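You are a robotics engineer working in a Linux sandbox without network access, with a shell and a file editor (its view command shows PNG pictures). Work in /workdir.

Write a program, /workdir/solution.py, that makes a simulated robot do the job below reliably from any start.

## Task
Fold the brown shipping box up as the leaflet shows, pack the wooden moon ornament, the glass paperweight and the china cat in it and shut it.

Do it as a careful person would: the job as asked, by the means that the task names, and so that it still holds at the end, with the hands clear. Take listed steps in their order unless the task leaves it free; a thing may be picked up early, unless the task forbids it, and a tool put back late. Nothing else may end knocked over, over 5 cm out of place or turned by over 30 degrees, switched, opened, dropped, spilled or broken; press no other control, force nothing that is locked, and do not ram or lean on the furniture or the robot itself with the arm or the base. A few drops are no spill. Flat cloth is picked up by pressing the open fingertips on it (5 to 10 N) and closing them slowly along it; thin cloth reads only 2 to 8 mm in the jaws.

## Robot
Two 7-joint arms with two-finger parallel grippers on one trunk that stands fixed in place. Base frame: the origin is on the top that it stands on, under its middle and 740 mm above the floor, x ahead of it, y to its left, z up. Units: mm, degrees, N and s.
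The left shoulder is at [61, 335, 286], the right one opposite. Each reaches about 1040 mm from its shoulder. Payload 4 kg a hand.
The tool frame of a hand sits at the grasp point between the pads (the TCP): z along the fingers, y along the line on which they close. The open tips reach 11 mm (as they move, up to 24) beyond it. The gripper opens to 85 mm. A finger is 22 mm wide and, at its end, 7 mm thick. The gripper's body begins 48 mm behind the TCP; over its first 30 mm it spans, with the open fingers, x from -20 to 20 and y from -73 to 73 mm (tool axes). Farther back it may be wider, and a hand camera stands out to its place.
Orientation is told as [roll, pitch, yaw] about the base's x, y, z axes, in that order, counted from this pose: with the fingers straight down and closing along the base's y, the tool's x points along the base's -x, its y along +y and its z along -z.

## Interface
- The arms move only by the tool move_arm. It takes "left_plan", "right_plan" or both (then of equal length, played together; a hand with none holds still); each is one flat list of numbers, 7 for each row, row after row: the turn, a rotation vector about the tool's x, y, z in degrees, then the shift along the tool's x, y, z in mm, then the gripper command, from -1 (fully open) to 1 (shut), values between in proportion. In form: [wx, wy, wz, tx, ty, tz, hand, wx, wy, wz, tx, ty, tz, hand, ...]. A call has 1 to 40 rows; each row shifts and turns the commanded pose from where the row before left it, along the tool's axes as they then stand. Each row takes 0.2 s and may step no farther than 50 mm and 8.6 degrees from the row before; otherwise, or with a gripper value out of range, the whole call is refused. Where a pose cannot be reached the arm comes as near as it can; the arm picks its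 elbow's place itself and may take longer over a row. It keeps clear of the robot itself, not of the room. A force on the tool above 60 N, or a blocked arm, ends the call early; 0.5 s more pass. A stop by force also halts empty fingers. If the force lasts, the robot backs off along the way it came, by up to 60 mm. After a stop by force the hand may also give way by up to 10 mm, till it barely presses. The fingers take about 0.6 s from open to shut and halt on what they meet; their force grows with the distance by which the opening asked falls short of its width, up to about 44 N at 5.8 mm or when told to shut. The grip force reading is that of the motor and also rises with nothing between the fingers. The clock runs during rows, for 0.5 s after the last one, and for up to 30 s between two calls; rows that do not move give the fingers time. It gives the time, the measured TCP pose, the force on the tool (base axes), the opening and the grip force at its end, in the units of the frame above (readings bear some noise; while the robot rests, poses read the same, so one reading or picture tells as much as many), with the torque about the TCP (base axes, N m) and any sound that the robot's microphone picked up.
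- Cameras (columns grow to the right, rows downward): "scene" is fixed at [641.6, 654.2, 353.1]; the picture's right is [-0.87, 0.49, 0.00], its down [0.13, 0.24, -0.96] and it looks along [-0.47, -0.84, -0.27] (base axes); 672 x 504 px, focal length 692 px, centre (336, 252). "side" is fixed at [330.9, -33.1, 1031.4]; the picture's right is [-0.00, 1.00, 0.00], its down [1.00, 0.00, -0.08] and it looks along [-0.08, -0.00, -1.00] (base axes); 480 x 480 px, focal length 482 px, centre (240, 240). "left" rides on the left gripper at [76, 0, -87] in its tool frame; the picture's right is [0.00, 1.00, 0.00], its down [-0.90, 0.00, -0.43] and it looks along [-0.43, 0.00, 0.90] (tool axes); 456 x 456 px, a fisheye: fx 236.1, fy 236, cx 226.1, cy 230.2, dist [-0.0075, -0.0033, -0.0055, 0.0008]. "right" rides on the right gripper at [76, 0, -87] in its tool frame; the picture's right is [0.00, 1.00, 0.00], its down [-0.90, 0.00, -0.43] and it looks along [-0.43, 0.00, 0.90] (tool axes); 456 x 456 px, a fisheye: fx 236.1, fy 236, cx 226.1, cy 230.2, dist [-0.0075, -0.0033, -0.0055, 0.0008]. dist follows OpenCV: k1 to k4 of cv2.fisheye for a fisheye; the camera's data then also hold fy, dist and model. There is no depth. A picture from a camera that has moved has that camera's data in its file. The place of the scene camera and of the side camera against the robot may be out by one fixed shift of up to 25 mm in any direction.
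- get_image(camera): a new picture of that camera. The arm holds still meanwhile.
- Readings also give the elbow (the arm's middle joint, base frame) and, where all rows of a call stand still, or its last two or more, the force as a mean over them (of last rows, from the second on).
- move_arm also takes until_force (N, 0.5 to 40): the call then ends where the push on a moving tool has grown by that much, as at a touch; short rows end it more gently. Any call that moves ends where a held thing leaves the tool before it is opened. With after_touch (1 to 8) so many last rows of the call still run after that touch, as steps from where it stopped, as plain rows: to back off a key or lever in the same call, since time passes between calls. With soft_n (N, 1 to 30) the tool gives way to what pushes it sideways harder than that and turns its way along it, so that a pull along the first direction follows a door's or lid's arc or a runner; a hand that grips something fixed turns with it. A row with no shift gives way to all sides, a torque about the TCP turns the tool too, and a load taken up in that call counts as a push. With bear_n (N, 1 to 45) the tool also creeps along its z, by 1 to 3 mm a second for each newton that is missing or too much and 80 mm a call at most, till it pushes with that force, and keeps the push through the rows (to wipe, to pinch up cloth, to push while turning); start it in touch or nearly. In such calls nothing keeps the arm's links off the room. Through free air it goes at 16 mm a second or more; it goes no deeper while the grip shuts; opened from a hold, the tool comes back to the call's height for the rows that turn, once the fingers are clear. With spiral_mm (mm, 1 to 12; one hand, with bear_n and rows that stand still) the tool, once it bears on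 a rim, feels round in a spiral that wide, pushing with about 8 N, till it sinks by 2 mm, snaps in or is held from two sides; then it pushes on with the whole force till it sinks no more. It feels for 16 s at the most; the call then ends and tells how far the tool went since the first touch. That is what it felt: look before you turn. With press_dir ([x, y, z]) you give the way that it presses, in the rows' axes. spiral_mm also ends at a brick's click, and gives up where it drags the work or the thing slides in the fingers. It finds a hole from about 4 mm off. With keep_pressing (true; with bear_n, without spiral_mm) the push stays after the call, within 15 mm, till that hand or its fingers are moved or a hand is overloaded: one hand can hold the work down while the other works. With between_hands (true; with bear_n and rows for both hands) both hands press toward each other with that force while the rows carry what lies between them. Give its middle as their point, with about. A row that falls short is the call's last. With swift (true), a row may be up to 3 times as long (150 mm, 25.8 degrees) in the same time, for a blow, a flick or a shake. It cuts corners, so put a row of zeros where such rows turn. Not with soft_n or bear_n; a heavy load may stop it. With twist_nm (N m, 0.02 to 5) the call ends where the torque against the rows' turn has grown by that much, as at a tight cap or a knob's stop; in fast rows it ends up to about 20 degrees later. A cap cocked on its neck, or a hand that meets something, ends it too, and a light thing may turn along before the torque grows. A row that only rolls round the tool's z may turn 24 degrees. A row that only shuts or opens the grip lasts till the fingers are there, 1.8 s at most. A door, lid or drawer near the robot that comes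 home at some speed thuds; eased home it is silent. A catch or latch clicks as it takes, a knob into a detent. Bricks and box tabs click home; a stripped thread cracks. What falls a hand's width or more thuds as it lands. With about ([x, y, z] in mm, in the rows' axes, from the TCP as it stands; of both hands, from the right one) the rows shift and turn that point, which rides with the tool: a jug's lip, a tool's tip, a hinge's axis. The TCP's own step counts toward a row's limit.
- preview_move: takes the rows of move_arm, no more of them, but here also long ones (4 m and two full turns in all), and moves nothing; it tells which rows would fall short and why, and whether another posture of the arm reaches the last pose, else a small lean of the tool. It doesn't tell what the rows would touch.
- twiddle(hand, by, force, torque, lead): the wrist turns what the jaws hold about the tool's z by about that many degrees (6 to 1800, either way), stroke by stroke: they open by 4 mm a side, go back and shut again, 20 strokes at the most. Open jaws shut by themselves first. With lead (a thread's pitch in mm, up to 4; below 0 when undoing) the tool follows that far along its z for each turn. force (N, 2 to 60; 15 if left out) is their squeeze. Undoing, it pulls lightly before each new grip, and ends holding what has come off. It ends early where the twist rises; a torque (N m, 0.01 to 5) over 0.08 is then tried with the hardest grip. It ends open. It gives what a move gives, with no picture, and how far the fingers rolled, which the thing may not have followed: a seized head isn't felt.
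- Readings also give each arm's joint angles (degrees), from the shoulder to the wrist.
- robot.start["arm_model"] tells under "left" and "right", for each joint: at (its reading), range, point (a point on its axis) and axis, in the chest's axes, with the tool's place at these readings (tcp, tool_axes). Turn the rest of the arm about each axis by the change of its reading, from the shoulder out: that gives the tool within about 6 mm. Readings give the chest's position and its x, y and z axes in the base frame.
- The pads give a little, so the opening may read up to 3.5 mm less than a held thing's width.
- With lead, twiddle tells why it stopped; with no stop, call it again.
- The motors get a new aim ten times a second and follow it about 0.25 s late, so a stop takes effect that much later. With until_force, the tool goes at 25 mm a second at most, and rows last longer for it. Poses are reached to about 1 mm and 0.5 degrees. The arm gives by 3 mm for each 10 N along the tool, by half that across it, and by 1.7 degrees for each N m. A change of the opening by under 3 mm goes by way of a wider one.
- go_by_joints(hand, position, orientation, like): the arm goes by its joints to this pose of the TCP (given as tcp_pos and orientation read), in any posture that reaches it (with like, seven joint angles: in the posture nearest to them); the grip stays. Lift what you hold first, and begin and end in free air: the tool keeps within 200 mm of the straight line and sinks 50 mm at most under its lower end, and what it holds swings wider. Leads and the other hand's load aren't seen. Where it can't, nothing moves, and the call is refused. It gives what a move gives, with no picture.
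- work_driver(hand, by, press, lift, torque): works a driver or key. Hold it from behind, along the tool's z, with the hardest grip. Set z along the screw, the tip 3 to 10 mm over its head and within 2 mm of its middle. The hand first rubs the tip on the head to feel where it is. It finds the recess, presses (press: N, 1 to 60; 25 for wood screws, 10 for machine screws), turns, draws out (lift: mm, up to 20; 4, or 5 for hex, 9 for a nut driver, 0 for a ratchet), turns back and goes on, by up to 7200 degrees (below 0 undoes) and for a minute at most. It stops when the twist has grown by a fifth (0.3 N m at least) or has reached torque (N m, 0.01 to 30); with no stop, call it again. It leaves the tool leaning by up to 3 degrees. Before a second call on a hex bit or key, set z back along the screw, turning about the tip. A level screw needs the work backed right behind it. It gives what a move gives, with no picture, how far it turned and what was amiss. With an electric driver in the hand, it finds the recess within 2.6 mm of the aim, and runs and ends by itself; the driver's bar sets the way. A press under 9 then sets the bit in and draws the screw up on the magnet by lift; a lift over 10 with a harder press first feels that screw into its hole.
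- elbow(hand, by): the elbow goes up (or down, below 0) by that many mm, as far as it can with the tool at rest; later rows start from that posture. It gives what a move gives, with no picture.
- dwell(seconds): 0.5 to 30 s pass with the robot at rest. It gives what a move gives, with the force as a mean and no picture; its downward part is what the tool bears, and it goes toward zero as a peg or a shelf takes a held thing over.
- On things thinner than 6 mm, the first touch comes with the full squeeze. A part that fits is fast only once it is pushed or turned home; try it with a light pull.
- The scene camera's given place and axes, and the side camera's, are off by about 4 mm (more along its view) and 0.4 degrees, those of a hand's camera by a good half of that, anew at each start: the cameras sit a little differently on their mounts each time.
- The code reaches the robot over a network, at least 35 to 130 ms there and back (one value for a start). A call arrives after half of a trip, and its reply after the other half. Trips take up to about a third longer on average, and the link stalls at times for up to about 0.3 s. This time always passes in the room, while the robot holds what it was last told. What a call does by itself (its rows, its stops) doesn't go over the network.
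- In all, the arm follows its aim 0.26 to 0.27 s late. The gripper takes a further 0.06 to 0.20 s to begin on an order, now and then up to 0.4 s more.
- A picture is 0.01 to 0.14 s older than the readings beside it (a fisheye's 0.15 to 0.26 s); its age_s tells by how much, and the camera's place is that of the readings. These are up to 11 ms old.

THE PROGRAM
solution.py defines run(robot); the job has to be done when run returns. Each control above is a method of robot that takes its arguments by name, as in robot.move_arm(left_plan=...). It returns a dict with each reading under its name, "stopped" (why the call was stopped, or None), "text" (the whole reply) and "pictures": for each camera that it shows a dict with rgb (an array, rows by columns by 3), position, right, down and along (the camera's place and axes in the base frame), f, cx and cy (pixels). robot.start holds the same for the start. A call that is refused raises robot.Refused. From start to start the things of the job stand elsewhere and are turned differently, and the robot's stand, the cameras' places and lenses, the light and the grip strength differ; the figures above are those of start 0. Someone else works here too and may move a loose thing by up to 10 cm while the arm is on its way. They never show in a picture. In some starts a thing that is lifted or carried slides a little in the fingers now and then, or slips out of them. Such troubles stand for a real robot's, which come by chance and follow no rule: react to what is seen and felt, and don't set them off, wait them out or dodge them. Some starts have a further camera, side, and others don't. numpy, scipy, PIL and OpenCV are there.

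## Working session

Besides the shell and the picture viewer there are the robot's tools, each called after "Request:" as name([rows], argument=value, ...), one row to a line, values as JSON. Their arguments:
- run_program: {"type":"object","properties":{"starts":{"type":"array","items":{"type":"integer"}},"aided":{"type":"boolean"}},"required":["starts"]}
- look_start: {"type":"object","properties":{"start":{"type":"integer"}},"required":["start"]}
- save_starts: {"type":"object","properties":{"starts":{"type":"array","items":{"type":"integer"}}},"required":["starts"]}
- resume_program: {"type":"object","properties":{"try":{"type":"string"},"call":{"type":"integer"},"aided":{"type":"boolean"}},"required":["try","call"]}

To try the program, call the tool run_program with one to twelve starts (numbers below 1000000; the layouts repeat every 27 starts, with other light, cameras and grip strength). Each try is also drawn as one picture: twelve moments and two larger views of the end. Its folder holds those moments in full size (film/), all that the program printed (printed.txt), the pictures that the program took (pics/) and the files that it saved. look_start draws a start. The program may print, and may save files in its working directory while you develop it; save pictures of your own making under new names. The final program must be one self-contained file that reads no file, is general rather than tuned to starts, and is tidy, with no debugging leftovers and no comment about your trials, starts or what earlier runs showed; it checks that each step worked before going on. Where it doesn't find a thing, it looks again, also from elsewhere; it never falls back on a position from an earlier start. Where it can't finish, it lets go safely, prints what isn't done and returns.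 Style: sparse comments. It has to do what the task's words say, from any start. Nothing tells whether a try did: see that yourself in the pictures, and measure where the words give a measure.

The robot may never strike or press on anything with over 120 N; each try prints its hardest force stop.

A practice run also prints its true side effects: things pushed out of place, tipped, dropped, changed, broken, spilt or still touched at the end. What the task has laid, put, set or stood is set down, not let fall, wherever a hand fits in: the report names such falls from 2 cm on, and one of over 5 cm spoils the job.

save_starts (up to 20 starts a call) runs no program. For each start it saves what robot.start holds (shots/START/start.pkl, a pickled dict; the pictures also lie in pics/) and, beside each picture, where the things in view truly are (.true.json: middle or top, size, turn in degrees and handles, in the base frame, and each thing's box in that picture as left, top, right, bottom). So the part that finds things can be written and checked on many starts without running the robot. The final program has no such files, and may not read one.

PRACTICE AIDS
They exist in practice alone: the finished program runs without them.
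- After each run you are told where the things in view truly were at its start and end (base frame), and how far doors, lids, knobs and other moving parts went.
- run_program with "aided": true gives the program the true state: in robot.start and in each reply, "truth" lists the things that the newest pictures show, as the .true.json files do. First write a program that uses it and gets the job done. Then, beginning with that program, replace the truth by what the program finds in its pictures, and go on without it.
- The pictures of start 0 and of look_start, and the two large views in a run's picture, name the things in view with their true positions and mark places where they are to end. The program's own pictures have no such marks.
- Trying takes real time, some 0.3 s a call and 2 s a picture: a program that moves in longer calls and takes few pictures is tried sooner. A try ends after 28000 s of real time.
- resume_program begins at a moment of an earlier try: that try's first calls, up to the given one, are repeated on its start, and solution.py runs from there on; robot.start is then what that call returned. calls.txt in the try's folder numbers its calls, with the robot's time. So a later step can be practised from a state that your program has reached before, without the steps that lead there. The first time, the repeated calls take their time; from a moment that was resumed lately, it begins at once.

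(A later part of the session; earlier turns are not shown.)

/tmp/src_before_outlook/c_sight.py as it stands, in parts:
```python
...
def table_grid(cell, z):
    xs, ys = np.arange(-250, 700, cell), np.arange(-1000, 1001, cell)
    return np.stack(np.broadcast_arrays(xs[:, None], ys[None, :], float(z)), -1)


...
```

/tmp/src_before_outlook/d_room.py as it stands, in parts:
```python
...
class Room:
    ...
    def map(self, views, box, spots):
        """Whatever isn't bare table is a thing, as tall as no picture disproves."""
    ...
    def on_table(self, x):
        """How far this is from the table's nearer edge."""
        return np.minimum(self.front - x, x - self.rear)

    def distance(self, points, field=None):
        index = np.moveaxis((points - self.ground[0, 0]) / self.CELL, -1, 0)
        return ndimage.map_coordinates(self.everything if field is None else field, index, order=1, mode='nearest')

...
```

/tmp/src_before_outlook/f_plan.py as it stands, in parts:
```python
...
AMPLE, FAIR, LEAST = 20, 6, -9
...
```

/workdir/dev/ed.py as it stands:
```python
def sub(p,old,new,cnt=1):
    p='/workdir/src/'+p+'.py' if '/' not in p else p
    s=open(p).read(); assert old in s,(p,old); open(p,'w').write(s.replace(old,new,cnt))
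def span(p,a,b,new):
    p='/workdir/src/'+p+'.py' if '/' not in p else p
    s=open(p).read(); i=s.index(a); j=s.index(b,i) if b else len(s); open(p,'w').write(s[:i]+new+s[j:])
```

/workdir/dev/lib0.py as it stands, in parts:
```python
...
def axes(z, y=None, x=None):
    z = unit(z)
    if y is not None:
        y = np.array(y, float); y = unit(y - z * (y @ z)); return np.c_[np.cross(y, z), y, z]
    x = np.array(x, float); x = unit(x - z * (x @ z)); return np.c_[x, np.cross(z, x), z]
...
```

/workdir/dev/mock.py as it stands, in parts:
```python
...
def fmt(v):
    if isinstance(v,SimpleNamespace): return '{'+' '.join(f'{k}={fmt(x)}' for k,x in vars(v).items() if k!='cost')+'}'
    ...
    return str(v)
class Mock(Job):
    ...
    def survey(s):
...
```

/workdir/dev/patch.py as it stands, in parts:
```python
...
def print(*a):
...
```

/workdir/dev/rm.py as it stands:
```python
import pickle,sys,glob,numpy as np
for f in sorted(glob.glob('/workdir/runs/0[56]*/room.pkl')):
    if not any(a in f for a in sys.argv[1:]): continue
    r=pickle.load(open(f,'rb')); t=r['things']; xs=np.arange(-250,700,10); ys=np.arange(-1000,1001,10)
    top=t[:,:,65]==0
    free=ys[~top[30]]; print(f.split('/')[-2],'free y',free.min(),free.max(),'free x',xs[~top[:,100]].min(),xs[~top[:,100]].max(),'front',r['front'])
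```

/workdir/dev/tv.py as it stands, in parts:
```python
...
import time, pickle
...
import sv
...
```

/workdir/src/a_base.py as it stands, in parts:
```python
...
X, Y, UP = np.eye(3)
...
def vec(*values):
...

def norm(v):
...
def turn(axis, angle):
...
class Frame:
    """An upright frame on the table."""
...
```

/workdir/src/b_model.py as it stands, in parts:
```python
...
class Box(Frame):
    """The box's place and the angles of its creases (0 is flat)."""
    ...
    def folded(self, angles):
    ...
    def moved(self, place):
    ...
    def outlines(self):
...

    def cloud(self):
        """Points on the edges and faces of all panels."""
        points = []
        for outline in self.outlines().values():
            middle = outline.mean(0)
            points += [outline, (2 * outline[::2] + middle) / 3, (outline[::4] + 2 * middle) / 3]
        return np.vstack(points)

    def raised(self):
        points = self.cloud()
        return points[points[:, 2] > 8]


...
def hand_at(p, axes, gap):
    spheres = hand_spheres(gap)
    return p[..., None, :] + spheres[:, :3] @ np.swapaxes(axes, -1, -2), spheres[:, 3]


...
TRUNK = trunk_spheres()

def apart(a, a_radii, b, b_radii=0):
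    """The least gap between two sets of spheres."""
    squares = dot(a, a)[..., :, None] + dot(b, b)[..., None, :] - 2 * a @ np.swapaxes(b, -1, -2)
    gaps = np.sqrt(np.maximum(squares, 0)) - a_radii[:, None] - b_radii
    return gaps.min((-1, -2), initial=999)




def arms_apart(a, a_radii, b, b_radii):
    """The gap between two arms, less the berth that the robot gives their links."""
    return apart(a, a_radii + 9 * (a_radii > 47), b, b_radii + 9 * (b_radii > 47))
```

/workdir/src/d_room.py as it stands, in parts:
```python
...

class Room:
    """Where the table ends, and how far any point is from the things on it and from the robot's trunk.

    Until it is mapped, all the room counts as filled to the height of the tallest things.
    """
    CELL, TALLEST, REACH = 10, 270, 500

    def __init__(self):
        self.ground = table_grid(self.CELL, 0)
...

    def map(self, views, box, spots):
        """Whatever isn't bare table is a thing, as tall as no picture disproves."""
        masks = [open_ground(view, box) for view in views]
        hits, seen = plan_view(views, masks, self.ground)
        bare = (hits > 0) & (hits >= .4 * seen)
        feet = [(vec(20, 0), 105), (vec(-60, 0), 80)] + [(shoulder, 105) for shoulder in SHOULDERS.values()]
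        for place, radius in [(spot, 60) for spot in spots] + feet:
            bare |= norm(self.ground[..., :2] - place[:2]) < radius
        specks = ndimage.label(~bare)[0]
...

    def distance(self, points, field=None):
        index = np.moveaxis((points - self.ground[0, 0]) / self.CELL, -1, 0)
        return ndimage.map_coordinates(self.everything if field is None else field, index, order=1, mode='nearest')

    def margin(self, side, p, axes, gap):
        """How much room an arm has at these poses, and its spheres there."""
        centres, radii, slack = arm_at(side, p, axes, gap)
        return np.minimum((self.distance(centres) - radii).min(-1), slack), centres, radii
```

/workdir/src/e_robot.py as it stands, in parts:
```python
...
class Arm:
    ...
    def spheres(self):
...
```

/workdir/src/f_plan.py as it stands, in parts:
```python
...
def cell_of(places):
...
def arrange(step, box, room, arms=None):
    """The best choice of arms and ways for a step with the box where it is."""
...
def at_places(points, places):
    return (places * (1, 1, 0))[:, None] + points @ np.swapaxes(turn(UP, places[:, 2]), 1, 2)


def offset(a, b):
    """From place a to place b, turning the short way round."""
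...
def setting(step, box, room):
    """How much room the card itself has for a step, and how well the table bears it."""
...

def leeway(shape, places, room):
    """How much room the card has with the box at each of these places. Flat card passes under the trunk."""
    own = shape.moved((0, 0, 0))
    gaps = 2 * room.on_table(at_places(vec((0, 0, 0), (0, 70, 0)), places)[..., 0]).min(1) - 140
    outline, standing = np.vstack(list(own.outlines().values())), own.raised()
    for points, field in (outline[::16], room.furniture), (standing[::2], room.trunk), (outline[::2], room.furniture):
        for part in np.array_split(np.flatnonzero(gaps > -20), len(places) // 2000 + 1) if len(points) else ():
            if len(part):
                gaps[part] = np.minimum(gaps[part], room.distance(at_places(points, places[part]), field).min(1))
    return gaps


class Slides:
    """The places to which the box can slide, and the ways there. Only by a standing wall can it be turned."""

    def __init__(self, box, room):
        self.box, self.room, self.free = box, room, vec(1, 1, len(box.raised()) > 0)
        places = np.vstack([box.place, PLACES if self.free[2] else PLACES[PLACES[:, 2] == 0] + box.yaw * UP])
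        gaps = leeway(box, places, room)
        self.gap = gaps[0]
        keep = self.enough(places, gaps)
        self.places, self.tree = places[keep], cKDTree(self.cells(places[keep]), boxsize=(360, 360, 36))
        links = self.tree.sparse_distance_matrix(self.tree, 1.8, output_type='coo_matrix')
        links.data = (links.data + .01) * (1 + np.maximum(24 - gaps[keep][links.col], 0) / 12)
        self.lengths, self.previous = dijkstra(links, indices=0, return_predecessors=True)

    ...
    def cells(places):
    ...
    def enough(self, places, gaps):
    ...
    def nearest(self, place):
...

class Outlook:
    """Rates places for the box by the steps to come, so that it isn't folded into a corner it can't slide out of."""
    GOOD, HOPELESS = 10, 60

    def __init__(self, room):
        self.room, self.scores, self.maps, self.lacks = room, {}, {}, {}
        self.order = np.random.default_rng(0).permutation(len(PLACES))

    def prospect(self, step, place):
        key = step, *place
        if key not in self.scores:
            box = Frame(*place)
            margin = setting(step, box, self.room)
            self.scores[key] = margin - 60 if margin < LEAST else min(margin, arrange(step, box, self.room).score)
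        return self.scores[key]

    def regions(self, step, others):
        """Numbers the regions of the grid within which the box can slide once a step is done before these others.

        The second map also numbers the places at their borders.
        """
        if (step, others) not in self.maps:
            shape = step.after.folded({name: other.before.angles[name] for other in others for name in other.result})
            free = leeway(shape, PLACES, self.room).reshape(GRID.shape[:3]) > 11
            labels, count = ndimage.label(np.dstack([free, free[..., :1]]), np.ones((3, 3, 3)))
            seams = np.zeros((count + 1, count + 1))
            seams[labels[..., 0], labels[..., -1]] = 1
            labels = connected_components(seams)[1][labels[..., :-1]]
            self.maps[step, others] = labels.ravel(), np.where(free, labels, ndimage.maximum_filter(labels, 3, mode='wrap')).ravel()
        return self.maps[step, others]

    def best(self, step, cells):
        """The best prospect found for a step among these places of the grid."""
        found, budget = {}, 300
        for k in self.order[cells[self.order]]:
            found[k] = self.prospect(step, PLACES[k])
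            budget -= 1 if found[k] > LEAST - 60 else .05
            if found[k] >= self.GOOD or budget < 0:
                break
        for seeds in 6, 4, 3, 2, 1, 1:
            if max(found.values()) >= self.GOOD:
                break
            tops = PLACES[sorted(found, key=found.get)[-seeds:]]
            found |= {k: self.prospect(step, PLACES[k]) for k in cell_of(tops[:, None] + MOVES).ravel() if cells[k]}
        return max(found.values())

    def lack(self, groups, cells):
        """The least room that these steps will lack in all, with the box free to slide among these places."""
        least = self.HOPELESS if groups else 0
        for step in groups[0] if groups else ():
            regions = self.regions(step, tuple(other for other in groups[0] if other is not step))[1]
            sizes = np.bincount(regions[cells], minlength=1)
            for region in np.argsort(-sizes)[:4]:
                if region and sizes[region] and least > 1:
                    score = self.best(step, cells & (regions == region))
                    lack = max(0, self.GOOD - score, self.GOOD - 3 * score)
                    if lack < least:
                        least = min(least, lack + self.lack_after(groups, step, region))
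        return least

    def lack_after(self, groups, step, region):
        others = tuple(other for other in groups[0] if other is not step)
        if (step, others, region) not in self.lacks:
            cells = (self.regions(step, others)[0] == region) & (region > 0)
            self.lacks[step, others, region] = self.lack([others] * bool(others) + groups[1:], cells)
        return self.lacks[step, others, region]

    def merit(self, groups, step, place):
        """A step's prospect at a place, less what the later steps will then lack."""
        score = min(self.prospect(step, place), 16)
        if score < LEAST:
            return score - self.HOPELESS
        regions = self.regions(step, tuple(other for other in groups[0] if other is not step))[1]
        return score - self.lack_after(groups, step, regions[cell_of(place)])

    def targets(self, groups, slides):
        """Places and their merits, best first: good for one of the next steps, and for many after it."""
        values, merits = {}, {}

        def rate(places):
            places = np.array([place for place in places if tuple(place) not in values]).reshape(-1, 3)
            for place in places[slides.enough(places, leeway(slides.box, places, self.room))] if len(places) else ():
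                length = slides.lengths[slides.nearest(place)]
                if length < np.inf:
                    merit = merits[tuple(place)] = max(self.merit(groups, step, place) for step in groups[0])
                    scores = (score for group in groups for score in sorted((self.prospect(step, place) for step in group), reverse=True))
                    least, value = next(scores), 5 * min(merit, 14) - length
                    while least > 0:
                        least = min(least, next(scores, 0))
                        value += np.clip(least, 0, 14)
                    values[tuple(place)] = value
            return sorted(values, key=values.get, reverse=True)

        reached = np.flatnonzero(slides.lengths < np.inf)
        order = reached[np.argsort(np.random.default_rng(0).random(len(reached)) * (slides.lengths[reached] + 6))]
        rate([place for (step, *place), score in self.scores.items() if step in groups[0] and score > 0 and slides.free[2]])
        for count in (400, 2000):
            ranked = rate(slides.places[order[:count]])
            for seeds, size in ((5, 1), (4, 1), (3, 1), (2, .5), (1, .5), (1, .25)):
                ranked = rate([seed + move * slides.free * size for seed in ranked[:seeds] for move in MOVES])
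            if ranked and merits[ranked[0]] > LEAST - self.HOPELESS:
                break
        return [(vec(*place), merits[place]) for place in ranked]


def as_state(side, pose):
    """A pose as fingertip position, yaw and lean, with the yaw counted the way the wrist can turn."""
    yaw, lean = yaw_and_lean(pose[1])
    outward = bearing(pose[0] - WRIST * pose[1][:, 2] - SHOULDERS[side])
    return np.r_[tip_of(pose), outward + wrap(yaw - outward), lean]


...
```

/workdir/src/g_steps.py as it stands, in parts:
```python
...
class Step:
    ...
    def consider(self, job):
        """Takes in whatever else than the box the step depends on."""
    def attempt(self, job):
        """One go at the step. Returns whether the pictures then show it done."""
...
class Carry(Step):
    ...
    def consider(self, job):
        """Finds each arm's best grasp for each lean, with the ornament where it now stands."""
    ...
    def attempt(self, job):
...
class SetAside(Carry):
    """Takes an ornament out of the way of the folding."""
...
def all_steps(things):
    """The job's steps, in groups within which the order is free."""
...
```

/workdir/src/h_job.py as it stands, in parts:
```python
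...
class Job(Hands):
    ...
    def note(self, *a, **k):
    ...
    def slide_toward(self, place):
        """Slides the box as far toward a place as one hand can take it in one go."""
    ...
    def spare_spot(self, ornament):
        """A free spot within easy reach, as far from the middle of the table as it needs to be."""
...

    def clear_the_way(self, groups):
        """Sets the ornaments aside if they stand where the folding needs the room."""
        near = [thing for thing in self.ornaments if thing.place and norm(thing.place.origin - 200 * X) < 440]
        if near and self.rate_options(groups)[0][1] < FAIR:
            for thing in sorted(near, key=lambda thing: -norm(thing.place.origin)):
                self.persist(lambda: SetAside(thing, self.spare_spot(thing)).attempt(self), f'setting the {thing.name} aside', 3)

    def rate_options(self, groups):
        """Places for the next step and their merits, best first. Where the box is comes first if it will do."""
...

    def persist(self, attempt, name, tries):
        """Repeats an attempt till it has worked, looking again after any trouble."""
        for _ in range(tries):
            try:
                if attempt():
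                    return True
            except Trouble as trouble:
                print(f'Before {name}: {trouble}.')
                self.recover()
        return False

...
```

```bash
cd /workdir/dev; export OMP_NUM_THREADS=1 OPENBLAS_NUM_THREADS=1; cat > prof.py <<'EOF'
from mock import *
import cProfile,pstats,signal
j=Mock(int(sys.argv[1])); j.survey(); groups=all_steps(j.ornaments)
_la=Outlook.lack_after; _b=Outlook.best
def best(s,step,cells):
    t=time.time(); r=_b(s,step,cells); print(f'{time.time()-T0:5.0f} best {step.name[:32]:32} cells {cells.sum():6} -> {r:5.1f} {time.time()-t:.1f}s',flush=True); return r
Outlook.best=best
def stop(*a): raise KeyboardInterrupt
signal.signal(signal.SIGALRM,stop); signal.alarm(int(sys.argv[2]))
p=cProfile.Profile(); T0=time.time()
try: p.runcall(lambda:print(fmt(j.rate_options(groups))))
except KeyboardInterrupt: pass
pstats.Stats(p).sort_stats('cumtime').print_stats(22)
EOF
python3 prof.py 57 90 2>&1 | cut -c1-130 > /tmp/p.txt; wc -l /tmp/p.txt; head -50 /tmp/p.txt; tail -26 /tmp/p.txt
```

```text
38 /tmp/p.txt
   15 best folding the right side up        cells   1008 ->  -5.2 7.2s
   26 best folding the right front ear in   cells    689 ->  -5.9 8.3s
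   37 best folding the left front ear in    cells    624 ->  -5.7 8.1s
   46 best folding the right back ear in    cells    633 ->  -6.4 7.2s
   58 best folding the left back ear in     cells    305 ->  -5.8 9.4s
   63 best raising the front                cells    147 ->  -5.1 2.6s
   74 best rolling the front over           cells    360 ->  -7.8 7.9s
   83 best locking the front                cells    632 ->  -4.8 6.3s
         5059448 function calls (5049245 primitive calls) in 90.000 seconds

   Ordered by: cumulative time
   List reduced from 334 to 22 due to restriction <22>

   ncalls  tottime  percall  cumtime  percall filename:lineno(function)
        2    0.000    0.000   90.856   45.428 h_job:282(<genexpr>)
        1    0.000    0.000   90.000   90.000 h_job:268(rate_options)
        1    0.000    0.000   90.000   90.000 h_job:281(merit)
  10071/1    0.026    0.000   89.589   89.589 {built-in method builtins.max}
        2    0.000    0.000   89.589   44.795 f_plan:223(merit)
      9/1    0.002    0.000   88.323   88.323 f_plan:216(lack_after)
      9/1    0.002    0.000   84.815   84.815 f_plan:202(lack)
     4601    0.180    0.000   66.816    0.015 f_plan:164(prospect)
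        9    0.001    0.000   63.690    7.077 /workdir/dev/prof.py:5(best)
     2339    1.857    0.001   60.782    0.026 f_plan:69(arrange)
        9    0.082    0.009   60.635    6.737 f_plan:187(best)
    13390    3.906    0.000   38.152    0.003 d_room:138(distance)
     8625    0.702    0.000   36.904    0.004 f_plan:48(rate)
     8625    0.802    0.000   34.843    0.004 d_room:142(margin)
    13390   32.036    0.002   32.036    0.002 {built-in method scipy.ndimage._nd_image.geometric_transform}
       19    0.007    0.000   26.369    1.388 f_plan:172(regions)
       10    0.115    0.012   26.317    2.632 f_plan:111(leeway)
    10194   15.943    0.002   17.999    0.002 b_model:151(apart)
     8625    3.490    0.000   17.640    0.002 b_model:115(arm_at)
     9952    0.464    0.000   12.761    0.001 b_model:160(arms_apart)



   ncalls  tottime  percall  cumtime  percall filename:lineno(function)
        2    0.000    0.000   90.856   45.428 h_job:282(<genexpr>)
        1    0.000    0.000   90.000   90.000 h_job:268(rate_options)
        1    0.000    0.000   90.000   90.000 h_job:281(merit)
  10071/1    0.026    0.000   89.589   89.589 {built-in method builtins.max}
        2    0.000    0.000   89.589   44.795 f_plan:223(merit)
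      9/1    0.002    0.000   88.323   88.323 f_plan:216(lack_after)
      9/1    0.002    0.000   84.815   84.815 f_plan:202(lack)
     4601    0.180    0.000   66.816    0.015 f_plan:164(prospect)
        9    0.001    0.000   63.690    7.077 /workdir/dev/prof.py:5(best)
     2339    1.857    0.001   60.782    0.026 f_plan:69(arrange)
        9    0.082    0.009   60.635    6.737 f_plan:187(best)
    13390    3.906    0.000   38.152    0.003 d_room:138(distance)
     8625    0.702    0.000   36.904    0.004 f_plan:48(rate)
     8625    0.802    0.000   34.843    0.004 d_room:142(margin)
    13390   32.036    0.002   32.036    0.002 {built-in method scipy.ndimage._nd_image.geometric_transform}
       19    0.007    0.000   26.369    1.388 f_plan:172(regions)
       10    0.115    0.012   26.317    2.632 f_plan:111(leeway)
    10194   15.943    0.002   17.999    0.002 b_model:151(apart)
     8625    3.490    0.000   17.640    0.002 b_model:115(arm_at)
     9952    0.464    0.000   12.761    0.001 b_model:160(arms_apart)
```

```bash
cd /workdir; sed -n 1,143p src/a_base.py; grep -n "def table_grid" -A6 src/*.py; grep -n "room.distance\|self.distance(\|\.furniture\|\.everything\|\.trunk\b" src/*.py dev/plot.py dev/why.py dev/rm.py | cut -c1-170
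```

```text
"""Folds a mailer box up from its flat blank, packs three ornaments in it and shuts it.

Units: mm, degrees, N, s. A pose is (TCP position, tool axes). The box's own frame has its
origin under the middle of its floor, with the lid toward +y.
"""
import re
from functools import cached_property
from itertools import product
from types import SimpleNamespace

import cv2
import numpy as np
from scipy import ndimage
from scipy.sparse.csgraph import connected_components, dijkstra
from scipy.spatial import cKDTree
from scipy.spatial.transform import Rotation

X, Y, UP = np.eye(3)
TIP = 23.8 * UP
OPEN_TIP = 10.5 * UP
WIDE = 85


class Trouble(Exception):
    """A step can't go on."""


# Geometry

def vec(*values):
    return np.array(values, float)


def norm(v):
    return np.linalg.norm(v, axis=-1)


def unit(v):
    return v / np.maximum(norm(v), 1e-9)[..., None]


def dot(a, b):
    return (a * b).sum(-1)


def sind(angle):
    return np.sin(np.radians(angle))


def cosd(angle):
    return np.cos(np.radians(angle))


def wrap(angle):
    return (angle + 180) % 360 - 180


def bearing(v):
    return np.degrees(np.arctan2(v[..., 1], v[..., 0]))


def toward(angle, length=1):
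    return vec(cosd(angle), sind(angle)) * length


def rotation(vectors):
    return Rotation.from_rotvec(np.radians(vectors).reshape(-1, 3)).as_matrix().reshape(*vectors.shape, 3)


def turn(axis, angle):
    return rotation(np.multiply.outer(angle, axis))


def twist(a, b):
    """The rotation vector from axes a to axes b, in a."""
    return Rotation.from_matrix(a.T @ b).as_rotvec(degrees=True)


def down(yaw, lean=(0, 0)):
    """Tool axes with the fingers down, the camera toward yaw and the wrist leaning toward lean."""
    return rotation(np.asarray(lean, float) @ [Y, -X]) @ turn(UP, yaw) * (1, -1, -1)


def yaw_and_lean(axes):
    back = -axes[:, 2]
    lean = unit(back[:2]) * np.degrees(np.arctan2(norm(back[:2]), back[2]))
    return bearing(rotation(lean @ [-Y, X]) @ axes[:, 0]), lean


def reach_to(point, yaw, lean=(0, 0), edge=(0, 0), end=TIP):
    """The pose that puts the fingers' end, or the spot `edge` beside its middle, at a point."""
    axes = down(yaw, lean)
    return vec(*point) - axes @ (end + down(yaw).T @ vec(*edge, 0)), axes


def tip_of(pose):
    return pose[0] + pose[1] @ TIP


def shifted(pose, by):
    return pose[0] + by, pose[1]


def raised_to(pose, height):
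    return shifted(pose, UP * max(0, height - tip_of(pose)[2]))


def stacked(poses):
    return np.array([p for p, _ in poses]), np.array([axes for _, axes in poses])


def between(start, poses, step=45, spin=8):
    """Poses at short steps along straight lines of the fingertips."""
    path = []
    for pose in poses:
        a, b, change = tip_of(start), tip_of(pose), twist(start[1], pose[1])
        count = int(max(norm(b - a) / step, norm(change) / spin) + .999) or 1
        for k in np.arange(1, count + 1) / count:
            axes = start[1] @ rotation(change * k)
            path.append((a + (b - a) * k - axes @ TIP, axes))
        start = pose
    return path


class Frame:
    """An upright frame on the table."""

    def __init__(self, x, y, yaw):
        self.place, self.origin, self.yaw, self.axes = vec(x, y, yaw), vec(x, y, 0), yaw, turn(UP, yaw)

    def point(self, p):
        return self.origin + np.asarray(p, float) @ self.axes.T

    def local(self, p):
        return (p - self.origin) @ self.axes

    def pose(self, pose):
        return self.point(pose[0]), self.axes @ pose[1]

    def inner(self, x, y, yaw):
        return Frame(*self.point([x, y, 0])[:2], self.yaw + yaw)


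src/c_sight.py:104:def table_grid(cell, z):
src/c_sight.py-105-    xs, ys = np.arange(-250, 700, cell), np.arange(-1000, 1001, cell)
src/c_sight.py-106-    return np.stack(np.broadcast_arrays(xs[:, None], ys[None, :], float(z)), -1)
src/c_sight.py-107-
src/c_sight.py-108-
src/c_sight.py-109-def find_box(views, shape, yaws=range(0, 360, 3)):
src/c_sight.py-110-    """Where the box's plan matches the card-coloured part of the table best, and how well."""
src/d_room.py:85:        self.trunk = self.distances(TRUNK)
src/d_room.py:86:        self.things = np.broadcast_to(self.axes[2] - self.TALLEST, self.trunk.shape)
src/d_room.py:98:        self.furniture = np.minimum(self.things, self.distances([(x, y, 8, 34) for x, y, _ in spots]))
src/d_room.py:99:        self.everything = np.minimum(self.furniture, self.trunk)
src/d_room.py:140:        return ndimage.map_coordinates(self.everything if field is None else field, index, order=1, mode='nearest')
src/d_room.py:145:        return np.minimum((self.distance(centres) - radii).min(-1), slack), centres, radii
src/f_plan.py:107:    clear = room.distance(box.point(step.swept)).min(initial=99) + 8
src/f_plan.py:116:    for points, field in (outline[::16], room.furniture), (standing[::2], room.trunk), (outline[::2], room.furniture):
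src/f_plan.py:119:                gaps[part] = np.minimum(gaps[part], room.distance(at_places(points, places[part]), field).min(1))
src/f_plan.py:286:            margins = np.minimum(margins, room.distance(p) - 30)
src/h_job.py:254:        free = np.minimum(self.room.distance(spots), cKDTree(self.box.cloud()).query(spots)[0])
dev/why.py:5:    C,r,slack=arm_at(side,p,axes,role.gap); d=room.distance(C)-r; m=np.minimum(d.min(-1),slack).min(1)
```

```bash
cd /workdir/dev; export OMP_NUM_THREADS=1 OPENBLAS_NUM_THREADS=1; cat > t1.py <<'EOF'
import numpy as np, cv2, time
from scipy import ndimage
cv2.setNumThreads(1)
F=np.random.rand(95,201,70).astype(np.float32)
P=np.random.rand(3000,24,3)*(300,300,400)+(100,0,0); o=np.array([-250,-1000,0.])
def a(P):
    return ndimage.map_coordinates(F,np.moveaxis((P-o)/10,-1,0),order=1,mode='nearest')
S=np.ascontiguousarray(np.stack([F[:,:-1],np.diff(F,axis=1)],-1).swapaxes(0,1)).reshape(-1,70,2)
top=np.array(F.shape)-1.001
def b(P):
    x,y,z=(np.clip((np.float32(P[...,k]).reshape(-1,P.shape[-2])-np.float32(o[k]))*np.float32(.1),0,np.float32(top[k])) for k in range(3))
    l=np.floor(y)
    r=cv2.remap(S,z,l*95+x,cv2.INTER_LINEAR)
    return (r[...,0]+r[...,1]*(y-l)).reshape(P.shape[:-1])
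for f in (a,b):
    t=time.time()
    for _ in range(20): r=f(P)
    print((time.time()-t)/20/72000*1e9,'ns',r[0,:3])
A=np.random.rand(8,6,1,24,3)*500;B=np.random.rand(8,1,2,24,3)*500;ra=np.random.rand(24)
def dot(a,b): return (a*b).sum(-1)
def dot2(a,b): return np.einsum('...i,...i',a,b)
def ap(a,ar,b,br,dot=dot):
    sq=dot(a,a)[...,:,None]+dot(b,b)[...,None,:]-2*a@np.swapaxes(b,-1,-2)
    return (np.sqrt(np.maximum(sq,0))-ar[:,None]-br).min((-1,-2))
def ap2(a,ar,b,br):
    a,ar,b,br=map(np.float32,(a,ar,b,br))
    g=a@np.swapaxes(-2*b,-1,-2); g+=dot2(a,a)[...,:,None]+1; g+=dot2(b,b)[...,None,:]
    return (np.sqrt(g)-(ar[:,None]+br)).min((-1,-2))
for f in (ap,ap2):
    t=time.time()
    for _ in range(200): r=f(A,ra,B,ra)
    print((time.time()-t)/200*1e3,'ms',r[0,0])
V=np.random.rand(3000,3)
for f in (lambda:np.linalg.norm(V,axis=-1),lambda:np.sqrt(dot2(V,V)),lambda:np.cross(V,V),lambda:dot(V,V),lambda:dot2(V,V)):
    t=time.time()
    for _ in range(200): f()
    print((time.time()-t)/200*1e6,'us')
R=np.random.rand(3000,3,3); s=np.random.rand(17,3)
for f in (lambda:s@np.swapaxes(R,-1,-2),lambda:np.swapaxes((R.reshape(-1,3)@s.T).reshape(-1,3,17),-1,-2),lambda:R[0]@R, lambda:V[:,None]+s@np.swapaxes(R,-1,-2),lambda:np.swapaxes(V[...,None]+np.tensordot(R,s,(-1,-1)),-1,-2)):
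    t=time.time()
    for _ in range(200): f()
    print((time.time()-t)/200*1e6,'us')
EOF
python3 t1.py
```

```text
215.88106950124106 ns [0.19101174 0.4952828  0.3845446 ]
53.6993145942688 ns [0.18779653 0.49205273 0.38442978]
1.0128986835479736 ms [32.34071325 19.92316628]
0.44688940048217773 ms [32.35608 19.94767]
108.90960693359375 us
54.86488342285156 us
115.05722999572754 us
99.27868843078613 us
49.32403564453125 us
2201.7335891723633 us
277.45723724365234 us
352.2765636444092 us
3176.2564182281494 us
857.0730686187744 us
```

```bash
cd /workdir/dev; cat > e.py <<'EOF'
from ed import *
sub('a_base', """def norm(v):
    return np.linalg.norm(v, axis=-1)
""", """def dot(a, b):
    return np.einsum('...i,...i', a, b)


def norm(v):
    return np.sqrt(dot(v, v))
""")
sub('a_base', """def dot(a, b):
    return (a * b).sum(-1)


""", "")
sub('b_model', "    return p[..., None, :] + spheres[:, :3] @ np.swapaxes(axes, -1, -2), spheres[:, 3]", "    return np.swapaxes(p[..., None] + np.tensordot(axes, spheres[:, :3], (-1, -1)), -1, -2), spheres[:, 3]")
span('b_model', "def apart(", "def arms_apart(", '''def apart(a, a_radii, b, b_radii):
    """The least gap between two sets of spheres."""
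    a, b = np.float32(a), np.float32(b)
    squares = a @ np.swapaxes(-2 * b, -1, -2) + (dot(a, a) + 1)[..., :, None] + dot(b, b)[..., None, :]
    return (np.sqrt(squares) - np.float32(a_radii[:, None] + b_radii)).min((-1, -2))


''')
span('b_model', "    def cloud(self):", "    def raised(self):", '''    def patches(self):
        """For each panel, points on its edges and its face."""
        return [np.vstack([outline, (2 * outline[::2] + outline.mean(0)) / 3, (outline[::4] + 2 * outline.mean(0)) / 3])
                for outline in self.outlines().values()]

    def cloud(self):
        return np.vstack(self.patches())

''')
span('d_room', "class Room:", "    def map(self", '''class Field:
    """Distances on a grid, laid out so that OpenCV can look up any points."""

    def __init__(self, values, corner, cell):
        self.size, self.corner, self.cell = values.shape, corner.tolist(), cell
        self.sheet = np.float32(np.stack([values[:, :-1], np.diff(values, axis=1)], -1).swapaxes(0, 1).reshape(-1, self.size[2], 2))

    def __call__(self, points):
        rows = np.float32(points).reshape(-1, *points.shape[-2:])
        x, y, z = (np.clip((rows[..., k] - self.corner[k]) / self.cell, 0, self.size[k] - 1.01) for k in range(3))
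        found = cv2.remap(self.sheet, z, np.floor(y) * self.size[0] + x, cv2.INTER_LINEAR)
        return (found[..., 0] + found[..., 1] * (y - np.floor(y))).reshape(points.shape[:-1])


class Room:
    """Where the table ends, and how far any point is from the things on it and from the robot's trunk.

    Until it is mapped, all the room counts as filled to the height of the tallest things.
    """
    CELL, TALLEST, REACH = 10, 270, 500

    def __init__(self):
        self.ground = table_grid(self.CELL, 0)
        self.axes = np.ix_(self.ground[:, 0, 0], self.ground[0, :, 1], np.arange(0., 700, self.CELL))
        self.trunk = self.distances(TRUNK)
        self.things = np.broadcast_to(self.axes[2] - self.TALLEST, self.trunk.shape)
        self.rear = self.front = 0
        self.set_loose([])

    def distances(self, spheres):
        field = np.full([axis.size for axis in self.axes], 999, np.float32)
        for *centre, radius in spheres:
            squares = [np.float32(axis - c) ** 2 for axis, c in zip(self.axes, centre)]
            np.minimum(field, np.sqrt(sum(squares)) - np.float32(radius), field)
        return field

    def set_loose(self, spots):
        things = np.minimum(self.things, self.distances([(x, y, 8, 34) for x, y, _ in spots]))
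        self.from_things, self.distance = (Field(values, self.ground[0, 0], self.CELL) for values in (things, np.minimum(things, self.trunk)))

''')
span('d_room', "    def distance(self, points, field=None):", "    def margin(self", "")
sub('f_plan', """    return (places * (1, 1, 0))[:, None] + points @ np.swapaxes(turn(UP, places[:, 2]), 1, 2)""",
"""    return np.swapaxes((places * (1, 1, 0))[..., None] + np.tensordot(turn(UP, places[:, 2]), points, (-1, -1)), 1, 2)""")
span('f_plan', "def leeway(", "class Slides:", '''def leeway(patches, places, room, gaps=None):
    """How much room these parts of the card have with the box at each of these places. Flat card passes under the trunk."""
    if gaps is None:
        gaps = 2 * room.on_table(at_places(vec((0, 0, 0), (0, 70, 0)), places)[..., 0]).min(1) - 140
    for patch in patches:
        standing = patch[:, 2] > 8
        for points, field in (patch[~standing][::2], room.from_things), (patch[standing][::2], room.distance):
            hopeful = np.flatnonzero(gaps > -20)
            for part in np.array_split(hopeful, len(hopeful) // 8000 + 1) if len(points) and len(hopeful) else ():
                gaps[part] = np.minimum(gaps[part], field(at_places(points, places[part])).min(1))
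    return gaps


''')
sub('f_plan', """        self.box, self.room, self.free = box, room, vec(1, 1, len(box.raised()) > 0)
""", """        self.box, self.patches, self.free = box, box.moved((0, 0, 0)).patches(), vec(1, 1, len(box.raised()) > 0)
""")
sub('f_plan', "gaps = leeway(box, places, room)", "gaps = leeway(self.patches, places, room)")
span('f_plan', "class Outlook:", "def as_state(", '''class Outlook:
    """Rates places for the box by the steps to come, so that it isn't folded into a corner that it can't slide out of."""
    GOOD, HOPELESS = 10, 90

    def __init__(self, room):
        self.room, self.scores, self.gaps, self.maps, self.lacks, self.finds = room, {}, {}, {}, {}, []
        self.order = np.random.default_rng(0).permutation(len(PLACES))
        self.floor = leeway(Box(0, 0, 0).patches()[:1], PLACES, room)

    def prospect(self, step, place):
        key = step, *place
        if key not in self.scores:
            box = Frame(*place)
            margin = setting(step, box, self.room)
            self.scores[key] = margin - 60 if margin < LEAST else min(margin, arrange(step, box, self.room).score)
        return self.scores[key]

    def regions(self, step, groups):
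        """Numbers the regions of the grid within which the box can slide once this is done first of the steps to come.

        The second map also numbers the places at their borders.
        """
        others = tuple(other for other in groups[0] if other is not step)
        if (step, others) not in self.maps:
            free = self.floor > 11
            for patch in step.after.folded({name: other.before.angles[name] for other in others for name in other.result}).patches():
                if patch.tobytes() not in self.gaps:
                    self.gaps[patch.tobytes()] = leeway([patch], PLACES, self.room, self.floor.copy())
                free &= self.gaps[patch.tobytes()] > 11
            free = free.reshape(GRID.shape[:3])
            labels, count = ndimage.label(np.dstack([free, free[..., :1]]), np.ones((3, 3, 3)))
            seams = np.zeros((count + 1, count + 1))
            seams[labels[..., 0], labels[..., -1]] = 1
            labels = connected_components(seams)[1][labels[..., :-1]]
            self.maps[step, others] = labels.ravel(), np.where(free, labels, ndimage.maximum_filter(labels, 3, mode='wrap')).ravel()
        return self.maps[step, others]

    def best(self, step, cells):
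        """The best prospect found for a step among these places of the grid, starting from those that suit other steps."""
        found, budget = {}, 120
        for k in [k for k in self.finds[::-1] if cells[k]] + list(self.order[cells[self.order]][:1500]):
            found[k] = self.prospect(step, PLACES[k])
            budget -= 1 if found[k] > LEAST - 60 else .05
            if found[k] >= self.GOOD or budget < 0:
                break
        for seeds in 5, 4, 3, 2, 1, 1, 1:
            if max(found.values()) < self.GOOD:
                tops = PLACES[sorted(found, key=found.get)[-seeds:]]
                found |= {k: self.prospect(step, PLACES[k]) for k in cell_of(tops[:, None] + MOVES).ravel() if cells[k]}
        top = max(found, key=found.get)
        self.finds = [k for k in self.finds if k != top] + [top] * int(found[top] > LEAST)
        return found[top]

    def want(self, score):
        return max(0, self.GOOD - score, self.GOOD - 2 * score) + self.HOPELESS * (score < LEAST)

    def lack(self, groups, cells, limit):
        """The least room that the steps will lack in all, up to a limit, with the box free to slide among these places."""
        least = limit if groups else 0
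        for step in groups[0] if groups else ():
            regions = self.regions(step, groups)[1]
            sizes = np.bincount(regions[cells & (regions > 0)], minlength=1)
            for region in np.argsort(-sizes)[:3]:
                if sizes[region] and least > 1:
                    want = self.want(self.best(step, cells & (regions == region)))
                    if want < least - 1:
                        least = min(least, want + self.lack_after(groups, step, region, least - want))
        return least

    def lack_after(self, groups, step, region, limit):
        others = tuple(other for other in groups[0] if other is not step)
        lack, bound = self.lacks.get((step, others, region), (0, 0))
        if bound <= lack < limit:
            cells = (self.regions(step, groups)[0] == region) & (region > 0)
            lack = self.lack([others] * bool(others) + groups[1:], cells, limit)
            self.lacks[step, others, region] = lack, limit
        return lack

    def lack_from(self, groups, step, place, limit):
        """What a step lacks at a place and the later ones will then lack, up to a limit."""
        want = self.want(self.prospect(step, place))
        if want < limit:
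            want += self.lack_after(groups, step, self.regions(step, groups)[1][cell_of(place)], limit - want)
        return min(want, limit)

    def targets(self, groups, slides, limit):
        """Places and what is lacking from there on, best first: good for one of the next steps, and for many after it."""
        values, lacks = {}, {}

        def rate(places):
            places = np.array([place for place in places if tuple(place) not in values]).reshape(-1, 3)
            for place in places[slides.enough(places, leeway(slides.patches, places, self.room))] if len(places) else ():
                length = slides.lengths[slides.nearest(place)]
                if length < np.inf:
                    lacks[tuple(place)] = lack = min(self.lack_from(groups, step, place, limit) for step in groups[0])
                    scores = (score for group in groups for score in sorted((self.prospect(step, place) for step in group), reverse=True))
                    least = next(scores)
                    values[tuple(place)] = 2 * min(least, 16) - 4 * lack - length
                    while least > 0 and lack < limit:
                        least = min(least, next(scores, 0))
                        values[tuple(place)] += np.clip(least, 0, 14)
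            return sorted(values, key=values.get, reverse=True)

        reached = np.flatnonzero(slides.lengths < np.inf)
        order = reached[np.argsort(np.random.default_rng(0).random(len(reached)) * (slides.lengths[reached] + 6))]
        known = [place for (step, *place), score in self.scores.items() if step in groups[0] and score > LEAST]
        known = [slides.box.place + (place - slides.box.place) * slides.free for place in [*known[-150:], *PLACES[self.finds]]]
        ranked = rate([*known, *slides.places[order[:150]]])
        for seeds, size in ((5, 1), (4, 1), (3, 1), (2, 1), (2, .5), (1, .5), (1, .25)):
            ranked = rate([seed + move * slides.free * size for seed in ranked[:seeds] for move in MOVES])
        return [(vec(*place), lacks[place]) for place in ranked]


''')
span('h_job', "    def clear_the_way(self, groups):", "    def persist(self", '''    def take_measure(self, groups, limit):
        """Where the box can slide, and the least room that the steps will lack if the best is made of that."""
        if not self.outlook:
            for step in sum(groups, []):
                step.consider(self)
            self.outlook = Outlook(self.room)
        slides = Slides(self.box, self.room)
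        cells = np.bincount(cell_of(slides.places[slides.lengths < np.inf]), minlength=len(PLACES)) > 0
        return slides, self.outlook.lack(groups, cells, limit)

    def clear_the_way(self, groups):
        """Sets the ornaments aside if they stand where the folding needs the room."""
        near = [thing for thing in self.ornaments if thing.place and norm(thing.place.origin - 200 * X) < 440]
        if near and self.take_measure(groups, 12)[1] >= 12:
            for thing in sorted(near, key=lambda thing: -norm(thing.place.origin)):
                self.persist(lambda: SetAside(thing, self.spare_spot(thing)).attempt(self), f'setting the {thing.name} aside', 3)

    def make_room(self, groups):
        """Picks the next step, sliding the box to a better place first if it needs one."""
        def here():
            return min((self.outlook.lack_from(groups, step, self.box.place, limit), -self.outlook.prospect(step, self.box.place), k)
                       for k, step in enumerate(groups[0]))

        slides, least = self.take_measure(groups, 4 * Outlook.HOPELESS)
        limit = least + 40
        options = self.outlook.targets(groups, slides, limit)[:4] if here()[0] > least + 5 else []
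        self.note('options', step=groups[0][0].name, least=least, now=here()[0], best=options[:1])
        for place, lack in options:
            count = 0
            while here()[0] > lack + 2.5 and count < 7 and self.slide_toward(place):
                count += 1
                if norm(offset(self.box.place, place) * slides.free * (1, 1, 2)) < 6:
                    break
            if count:
                break
        return groups[0][here()[2]]

''')
EOF
python3 e.py; export OMP_NUM_THREADS=1 OPENBLAS_NUM_THREADS=1; sed -i 's/print(fmt(j.rate_options(groups)))/print(j.clear_the_way(groups),j.take_measure(groups,360)[1])/' prof.py;  python3 prof.py 57 200 2>&1 | cut -c1-130 > /tmp/p.txt; wc -l /tmp/p.txt; head -70 /tmp/p.txt | grep best; tail -28 /tmp/p.txt
```

```text
59 /tmp/p.txt
    2 best folding the right side up        cells     52 ->  -6.9 0.6s
    3 best folding the left side up         cells     52 ->  -5.2 1.1s
  183 best folding the right side up        cells     52 ->  -6.9 0.2s
  186 best folding the left side up         cells   1120 ->  -5.2 2.1s
  188 best folding the right front ear in   cells    779 ->  -5.6 1.9s
  190 best folding the left front ear in    cells    620 ->  -5.6 2.1s
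  192 best folding the right back ear in    cells    626 ->  -6.5 1.7s
  194 best folding the left back ear in     cells    302 ->  -5.8 2.2s
  196 best raising the front                cells    149 ->  -5.1 1.6s
  198 best rolling the front over           cells    359 ->  -7.7 1.9s
  200 best locking the front                cells    628 ->  -4.8 1.9s
       12    0.001    0.000   17.355    1.446 /workdir/dev/prof.py:5(best)
   Ordered by: cumulative time
   List reduced from 447 to 22 due to restriction <22>

   ncalls  tottime  percall  cumtime  percall filename:lineno(function)
        1    0.000    0.000  200.000  200.000 /workdir/dev/prof.py:11(<lambda>)
        1    0.000    0.000  181.761  181.761 h_job:271(clear_the_way)
        3    0.001    0.000  178.291   59.430 h_job:298(persist)
       18    0.005    0.000  161.380    8.966 h_job:55(travel)
      324    0.007    0.000  161.124    0.497 /workdir/dev/mock.py:48(routes)
      324    0.025    0.000  161.117    0.497 h_job:72(routes)
      342    1.469    0.004  158.203    0.463 f_plan:282(route)
     4878    4.739    0.001  154.121    0.032 f_plan:288(rate)
        9    0.000    0.000   98.024   10.892 h_job:276(<lambda>)
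    10342   76.075    0.007   89.968    0.009 b_model:151(apart)
    10130    0.491    0.000   89.189    0.009 b_model:158(arms_apart)
        9    0.000    0.000   82.688    9.188 g_steps:517(attempt)
        9    0.001    0.000   82.688    9.188 g_steps:480(approach)
        9    0.001    0.000   80.266    8.918 h_job:332(recover)
        9    0.000    0.000   80.265    8.918 h_job:325(withdraw)
     9507    1.743    0.000   59.231    0.006 d_room:152(margin)
    10164   12.912    0.001   37.229    0.004 b_model:115(arm_at)
        2    0.001    0.000   21.709   10.854 h_job:261(take_measure)
   182055    7.328    0.000   21.433    0.000 a_base:79(down)
    11644    5.199    0.000   20.666    0.002 d_room:82(__call__)
     11/2    0.003    0.000   20.522   10.261 f_plan:213(lack)
       12    0.001    0.000   17.355    1.446 /workdir/dev/prof.py:5(best)
```

```bash
cd /workdir/dev; export OMP_NUM_THREADS=1 OPENBLAS_NUM_THREADS=1; python3 why.py 57 'right side,250,150,180' 'right side,109,183,180' | cut -c1-260; cat plot.py; grep -v "locate\|choose\|edge" ../runs/068_start57/log.txt | cut -c1-200 | head -40
```

```text
front 595.0
folding the right side up (250,150,180) setting 8 {score=-9 margin=-5 side=-1 work={along=0 yaw=0 tilt=12} help={spot=(-26,-45) yaw=270 lean=(0,0)}}
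  W 1 {along=0 yaw=0 tilt=12} c2 slack 15@1 span 259-315 up3@0 -5 | {along=0 yaw=180 tilt=12} c2 slack 15@1 span 259-315 up3@0 -5
  H -1 {spot=(-26,-45) yaw=0 lean=(-0,-20)} c4 slack 27@0 span 675-688 up3@0 2 | {spot=(-26,0) yaw=0 lean=(-0,-20)} c3 slack 49@0 span 633-647 up3@0 1
  W -1 {along=0 yaw=0 tilt=0} c0 slack 34@1 span 486-520 up3@0 -3 | {along=0 yaw=0 tilt=-12} c2 slack 48@1 span 554-582 up3@0 -2
  H 1 {spot=(-60,45) yaw=0 lean=(0,0)} c1 slack 20@0 span 340-371 up3@0 -5 | {spot=(-26,0) yaw=0 lean=(0,0)} c1 slack 16@1 span 286-322 up3@0 -5
folding the right side up (109,183,180) setting 0 {score=-10 margin=-5 side=1 work={along=35 yaw=0 tilt=12} help={spot=(-60,45) yaw=270 lean=(0,0)}}
  W 1 {along=35 yaw=0 tilt=12} c4 slack 14@4 span 258-303 up3@5 -5 | {along=35 yaw=180 tilt=12} c4 slack 14@4 span 258-303 up3@5 -5
  H -1 {spot=(-60,-45) yaw=180 lean=(-14,-14)} c3 slack 35@0 span 667-680 up3@0 2 | {spot=(-60,-45) yaw=0 lean=(-14,-14)} c3 slack 35@0 span 667-680 camera@0 2
  W -1 {along=0 yaw=0 tilt=0} c0 slack 37@1 span 517-542 fore3@1 -19 | {along=-35 yaw=0 tilt=0} c2 slack 40@1 span 552-575 elbow@1 -17
  H 1 {spot=(-60,0) yaw=180 lean=(-14,14)} c2 slack 28@1 span 298-326 up3@0 -5 | {spot=(-60,0) yaw=0 lean=(-14,14)} c2 slack 25@1 span 298-326 up3@0 -5
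import cv2, numpy as np
def plot(G,room,boxes,things=(),label='',T=None,scale=.6,ylim=760,marks=()):
    zs=room.axes[2].ravel(); h=np.where(np.asarray(room.things)<=0.1,zs,-1).max(2)
    im=np.full(h.shape+(3,),235,np.uint8); im[h>=0]=cv2.applyColorMap(np.clip(h*255/300,0,255).astype(np.uint8),cv2.COLORMAP_JET)[h>=0]
    im=cv2.resize(im,None,fx=10*scale,fy=10*scale,interpolation=0); P=lambda p:(int((p[1]+1005)*scale),int((p[0]+255)*scale))
    cv2.line(im,P((room.front,-1000)),P((room.front,1000)),(0,0,0),1)
    for c in ((60,330),(60,-330),(0,0)): cv2.circle(im,P(c),int(48*scale),(90,90,90),-1)
    cols=[(0,80,160),(0,160,0),(200,0,200),(200,120,0),(0,0,0),(0,0,255),(120,120,0),(0,200,200)]
    for k,b in enumerate(boxes):
        for n,o in b.outlines().items():
            if k==0 or n in('floor','lid'): cv2.polylines(im,[np.array([P(p) for p in o])],True,cols[k%8],1)
        cv2.putText(im,str(k),P(b.origin),0,.5,cols[k%8],2)
    for o in things: cv2.circle(im,P(o),int(26*scale),(0,0,0),2)
    for o in marks: cv2.circle(im,P(o),2,(0,0,255),-1)
    if T and 'leaflet' in T:
        t=T['leaflet']; F=G['Frame'](*t['centre'][:2],t['yaw']); cv2.polylines(im,[np.array([P(F.point([a*210,c*96,0])) for a,c in ((1,1),(1,-1),(-1,-1),(-1,1))])],True,(255,255,255),2)
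    im=im[:int(850*scale),int((1005-ylim)*scale):int((1005+ylim)*scale)].copy()
    cv2.putText(im,label,(10,25),0,.8,(255,255,255),4); cv2.putText(im,label,(10,25),0,.8,(0,0,0),2); return im
#2 2s preview_move every row is in reach
#6 8s preview_move every row is in reach
#10 12s preview_move every row is in reach
#14 16s preview_move every row is in reach
#17 29s preview_move every row is in reach
#19 33s survey box=[109 183 180.5] front=595 things=([28 -228 150],[125 -206 0],[162 -316 58]) true=((28,-228,14),(127,-206,16),(162,-316,14)) TRUE [109 180 -179.0]
#19 33s place place=(69,183,180) promise=15.6 now=2.0 step=folding the right side up 
#20 33s preview_move every row is in reach
#24 52s preview_move every row is in reach
#24 52s slide place=(69,183,180) stop=(69,183,180) plan={score=16.1 margin=20.0 side=-1 work={spot=(0,50) turn=180 lean=0} help={spot=0}} 
#32 62s plan step=folding the left side up plan={score=8.5 margin=14.8 side=-1 work={along=0 yaw=180 tilt=0} help={spot=(60,-0) yaw=0 lean=(14,14)}} 
#33 62s preview_move every row is in reach
#35 70s preview_move every row is in reach
#41 80s preview_move every row is in reach
#60 113s DONE folding the left side up [80 184 180.0 LS=92 LFE=-26 LBE=-27] TRUE [78 183 -180.0 LS=89 LFE=-23 LBE=-23]
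#60 113s place place=(230,394,130) promise=15.3 now=-46.8 step=folding the right side up 
#61 113s preview_move every row is in reach
#67 149s preview_move every row is in reach
#67 149s slide place=(230,394,130) stop=(230,394,130) plan={score=14.1 margin=18.3 side=-1 work={spot=(-98,35) turn=180 lean=0} help={spot=0}} 
#75 164s plan step=folding the right side up plan={score=12.6 margin=20.0 side=1 work={along=-35 yaw=0 tilt=-12} help={spot=(-60,45) yaw=270 lean=(0,0)}} 
#76 164s preview_move every row is in reach
#80 171s preview_move every row is in reach
#98 203s DONE folding the right side up [238 398 126.9 RS=91 LS=90 RFE=-32 LFE=-23 RBE=-31 LBE=-22] TRUE [236 398 127.0 RS=91 LS=88 RFE=-31 LFE=-23 RBE=-31 LBE=-23]
#98 203s plan step=folding the left back ear in plan={score=16.9 margin=20.0 side=-1 work={yaw=270 lean=(0,0)} help={spot=(0,-150) yaw=0 lean=(0,0)}} 
#99 203s preview_move every row is in reach
#103 209s preview_move every row is in reach
#110 220s ear force=(-1,0,0) 
#114 231s upright force=(-2,1,1) TRUE [233 405 125.0 RS=91 LS=92 RFE=-31 LFE=-23 RBE=-31 LBE=91]
#121 239s DONE folding the left back ear in [235 406 124.2 RS=92 LS=91 RFE=-32 LFE=-24 RBE=-29 LBE=90] TRUE [233 405 124.0 RS=91 LS=89 RFE=-31 LFE=-23 RBE=-31 LBE=91]
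#121 239s plan step=folding the right front ear in plan={score=14.0 margin=20.0 side=1 work={yaw=0 lean=(-0,-14)} help={spot=(0,30) yaw=270 lean=(-20,0)}} 
#122 239s preview_move every row is in reach
#126 244s preview_move every row is in reach
#133 255s ear force=(0,-0,-0) 
#137 266s upright force=(8,-2,2) TRUE [236 406 124.0 RS=92 LS=89 RFE=85 LFE=-23 RBE=-31 LBE=91]
#144 274s DONE folding the right front ear in [237 406 123.2 RS=91 LS=90 RFE=81 LFE=-24 RBE=-31 LBE=90] TRUE [236 406 123.0 RS=91 LS=89 RFE=85 LFE=-23 RBE=-31 LBE=91]
#144 274s plan step=folding the left front ear in plan={score=6.4 margin=13.7 side=1 work={yaw=0 lean=(-0,-14)} help={spot=(-55,190) yaw=180 lean=(-14,-14)}} 
#145 274s preview_move every row is in reach
#149 282s preview_move every row is in reach
#156 293s ear force=(-0,-0,-0) 
#160 304s upright force=(-1,-1,-0) TRUE [234 408 124.0 RS=91 LS=92 RFE=85 LFE=88 RBE=-31 LBE=91]
```

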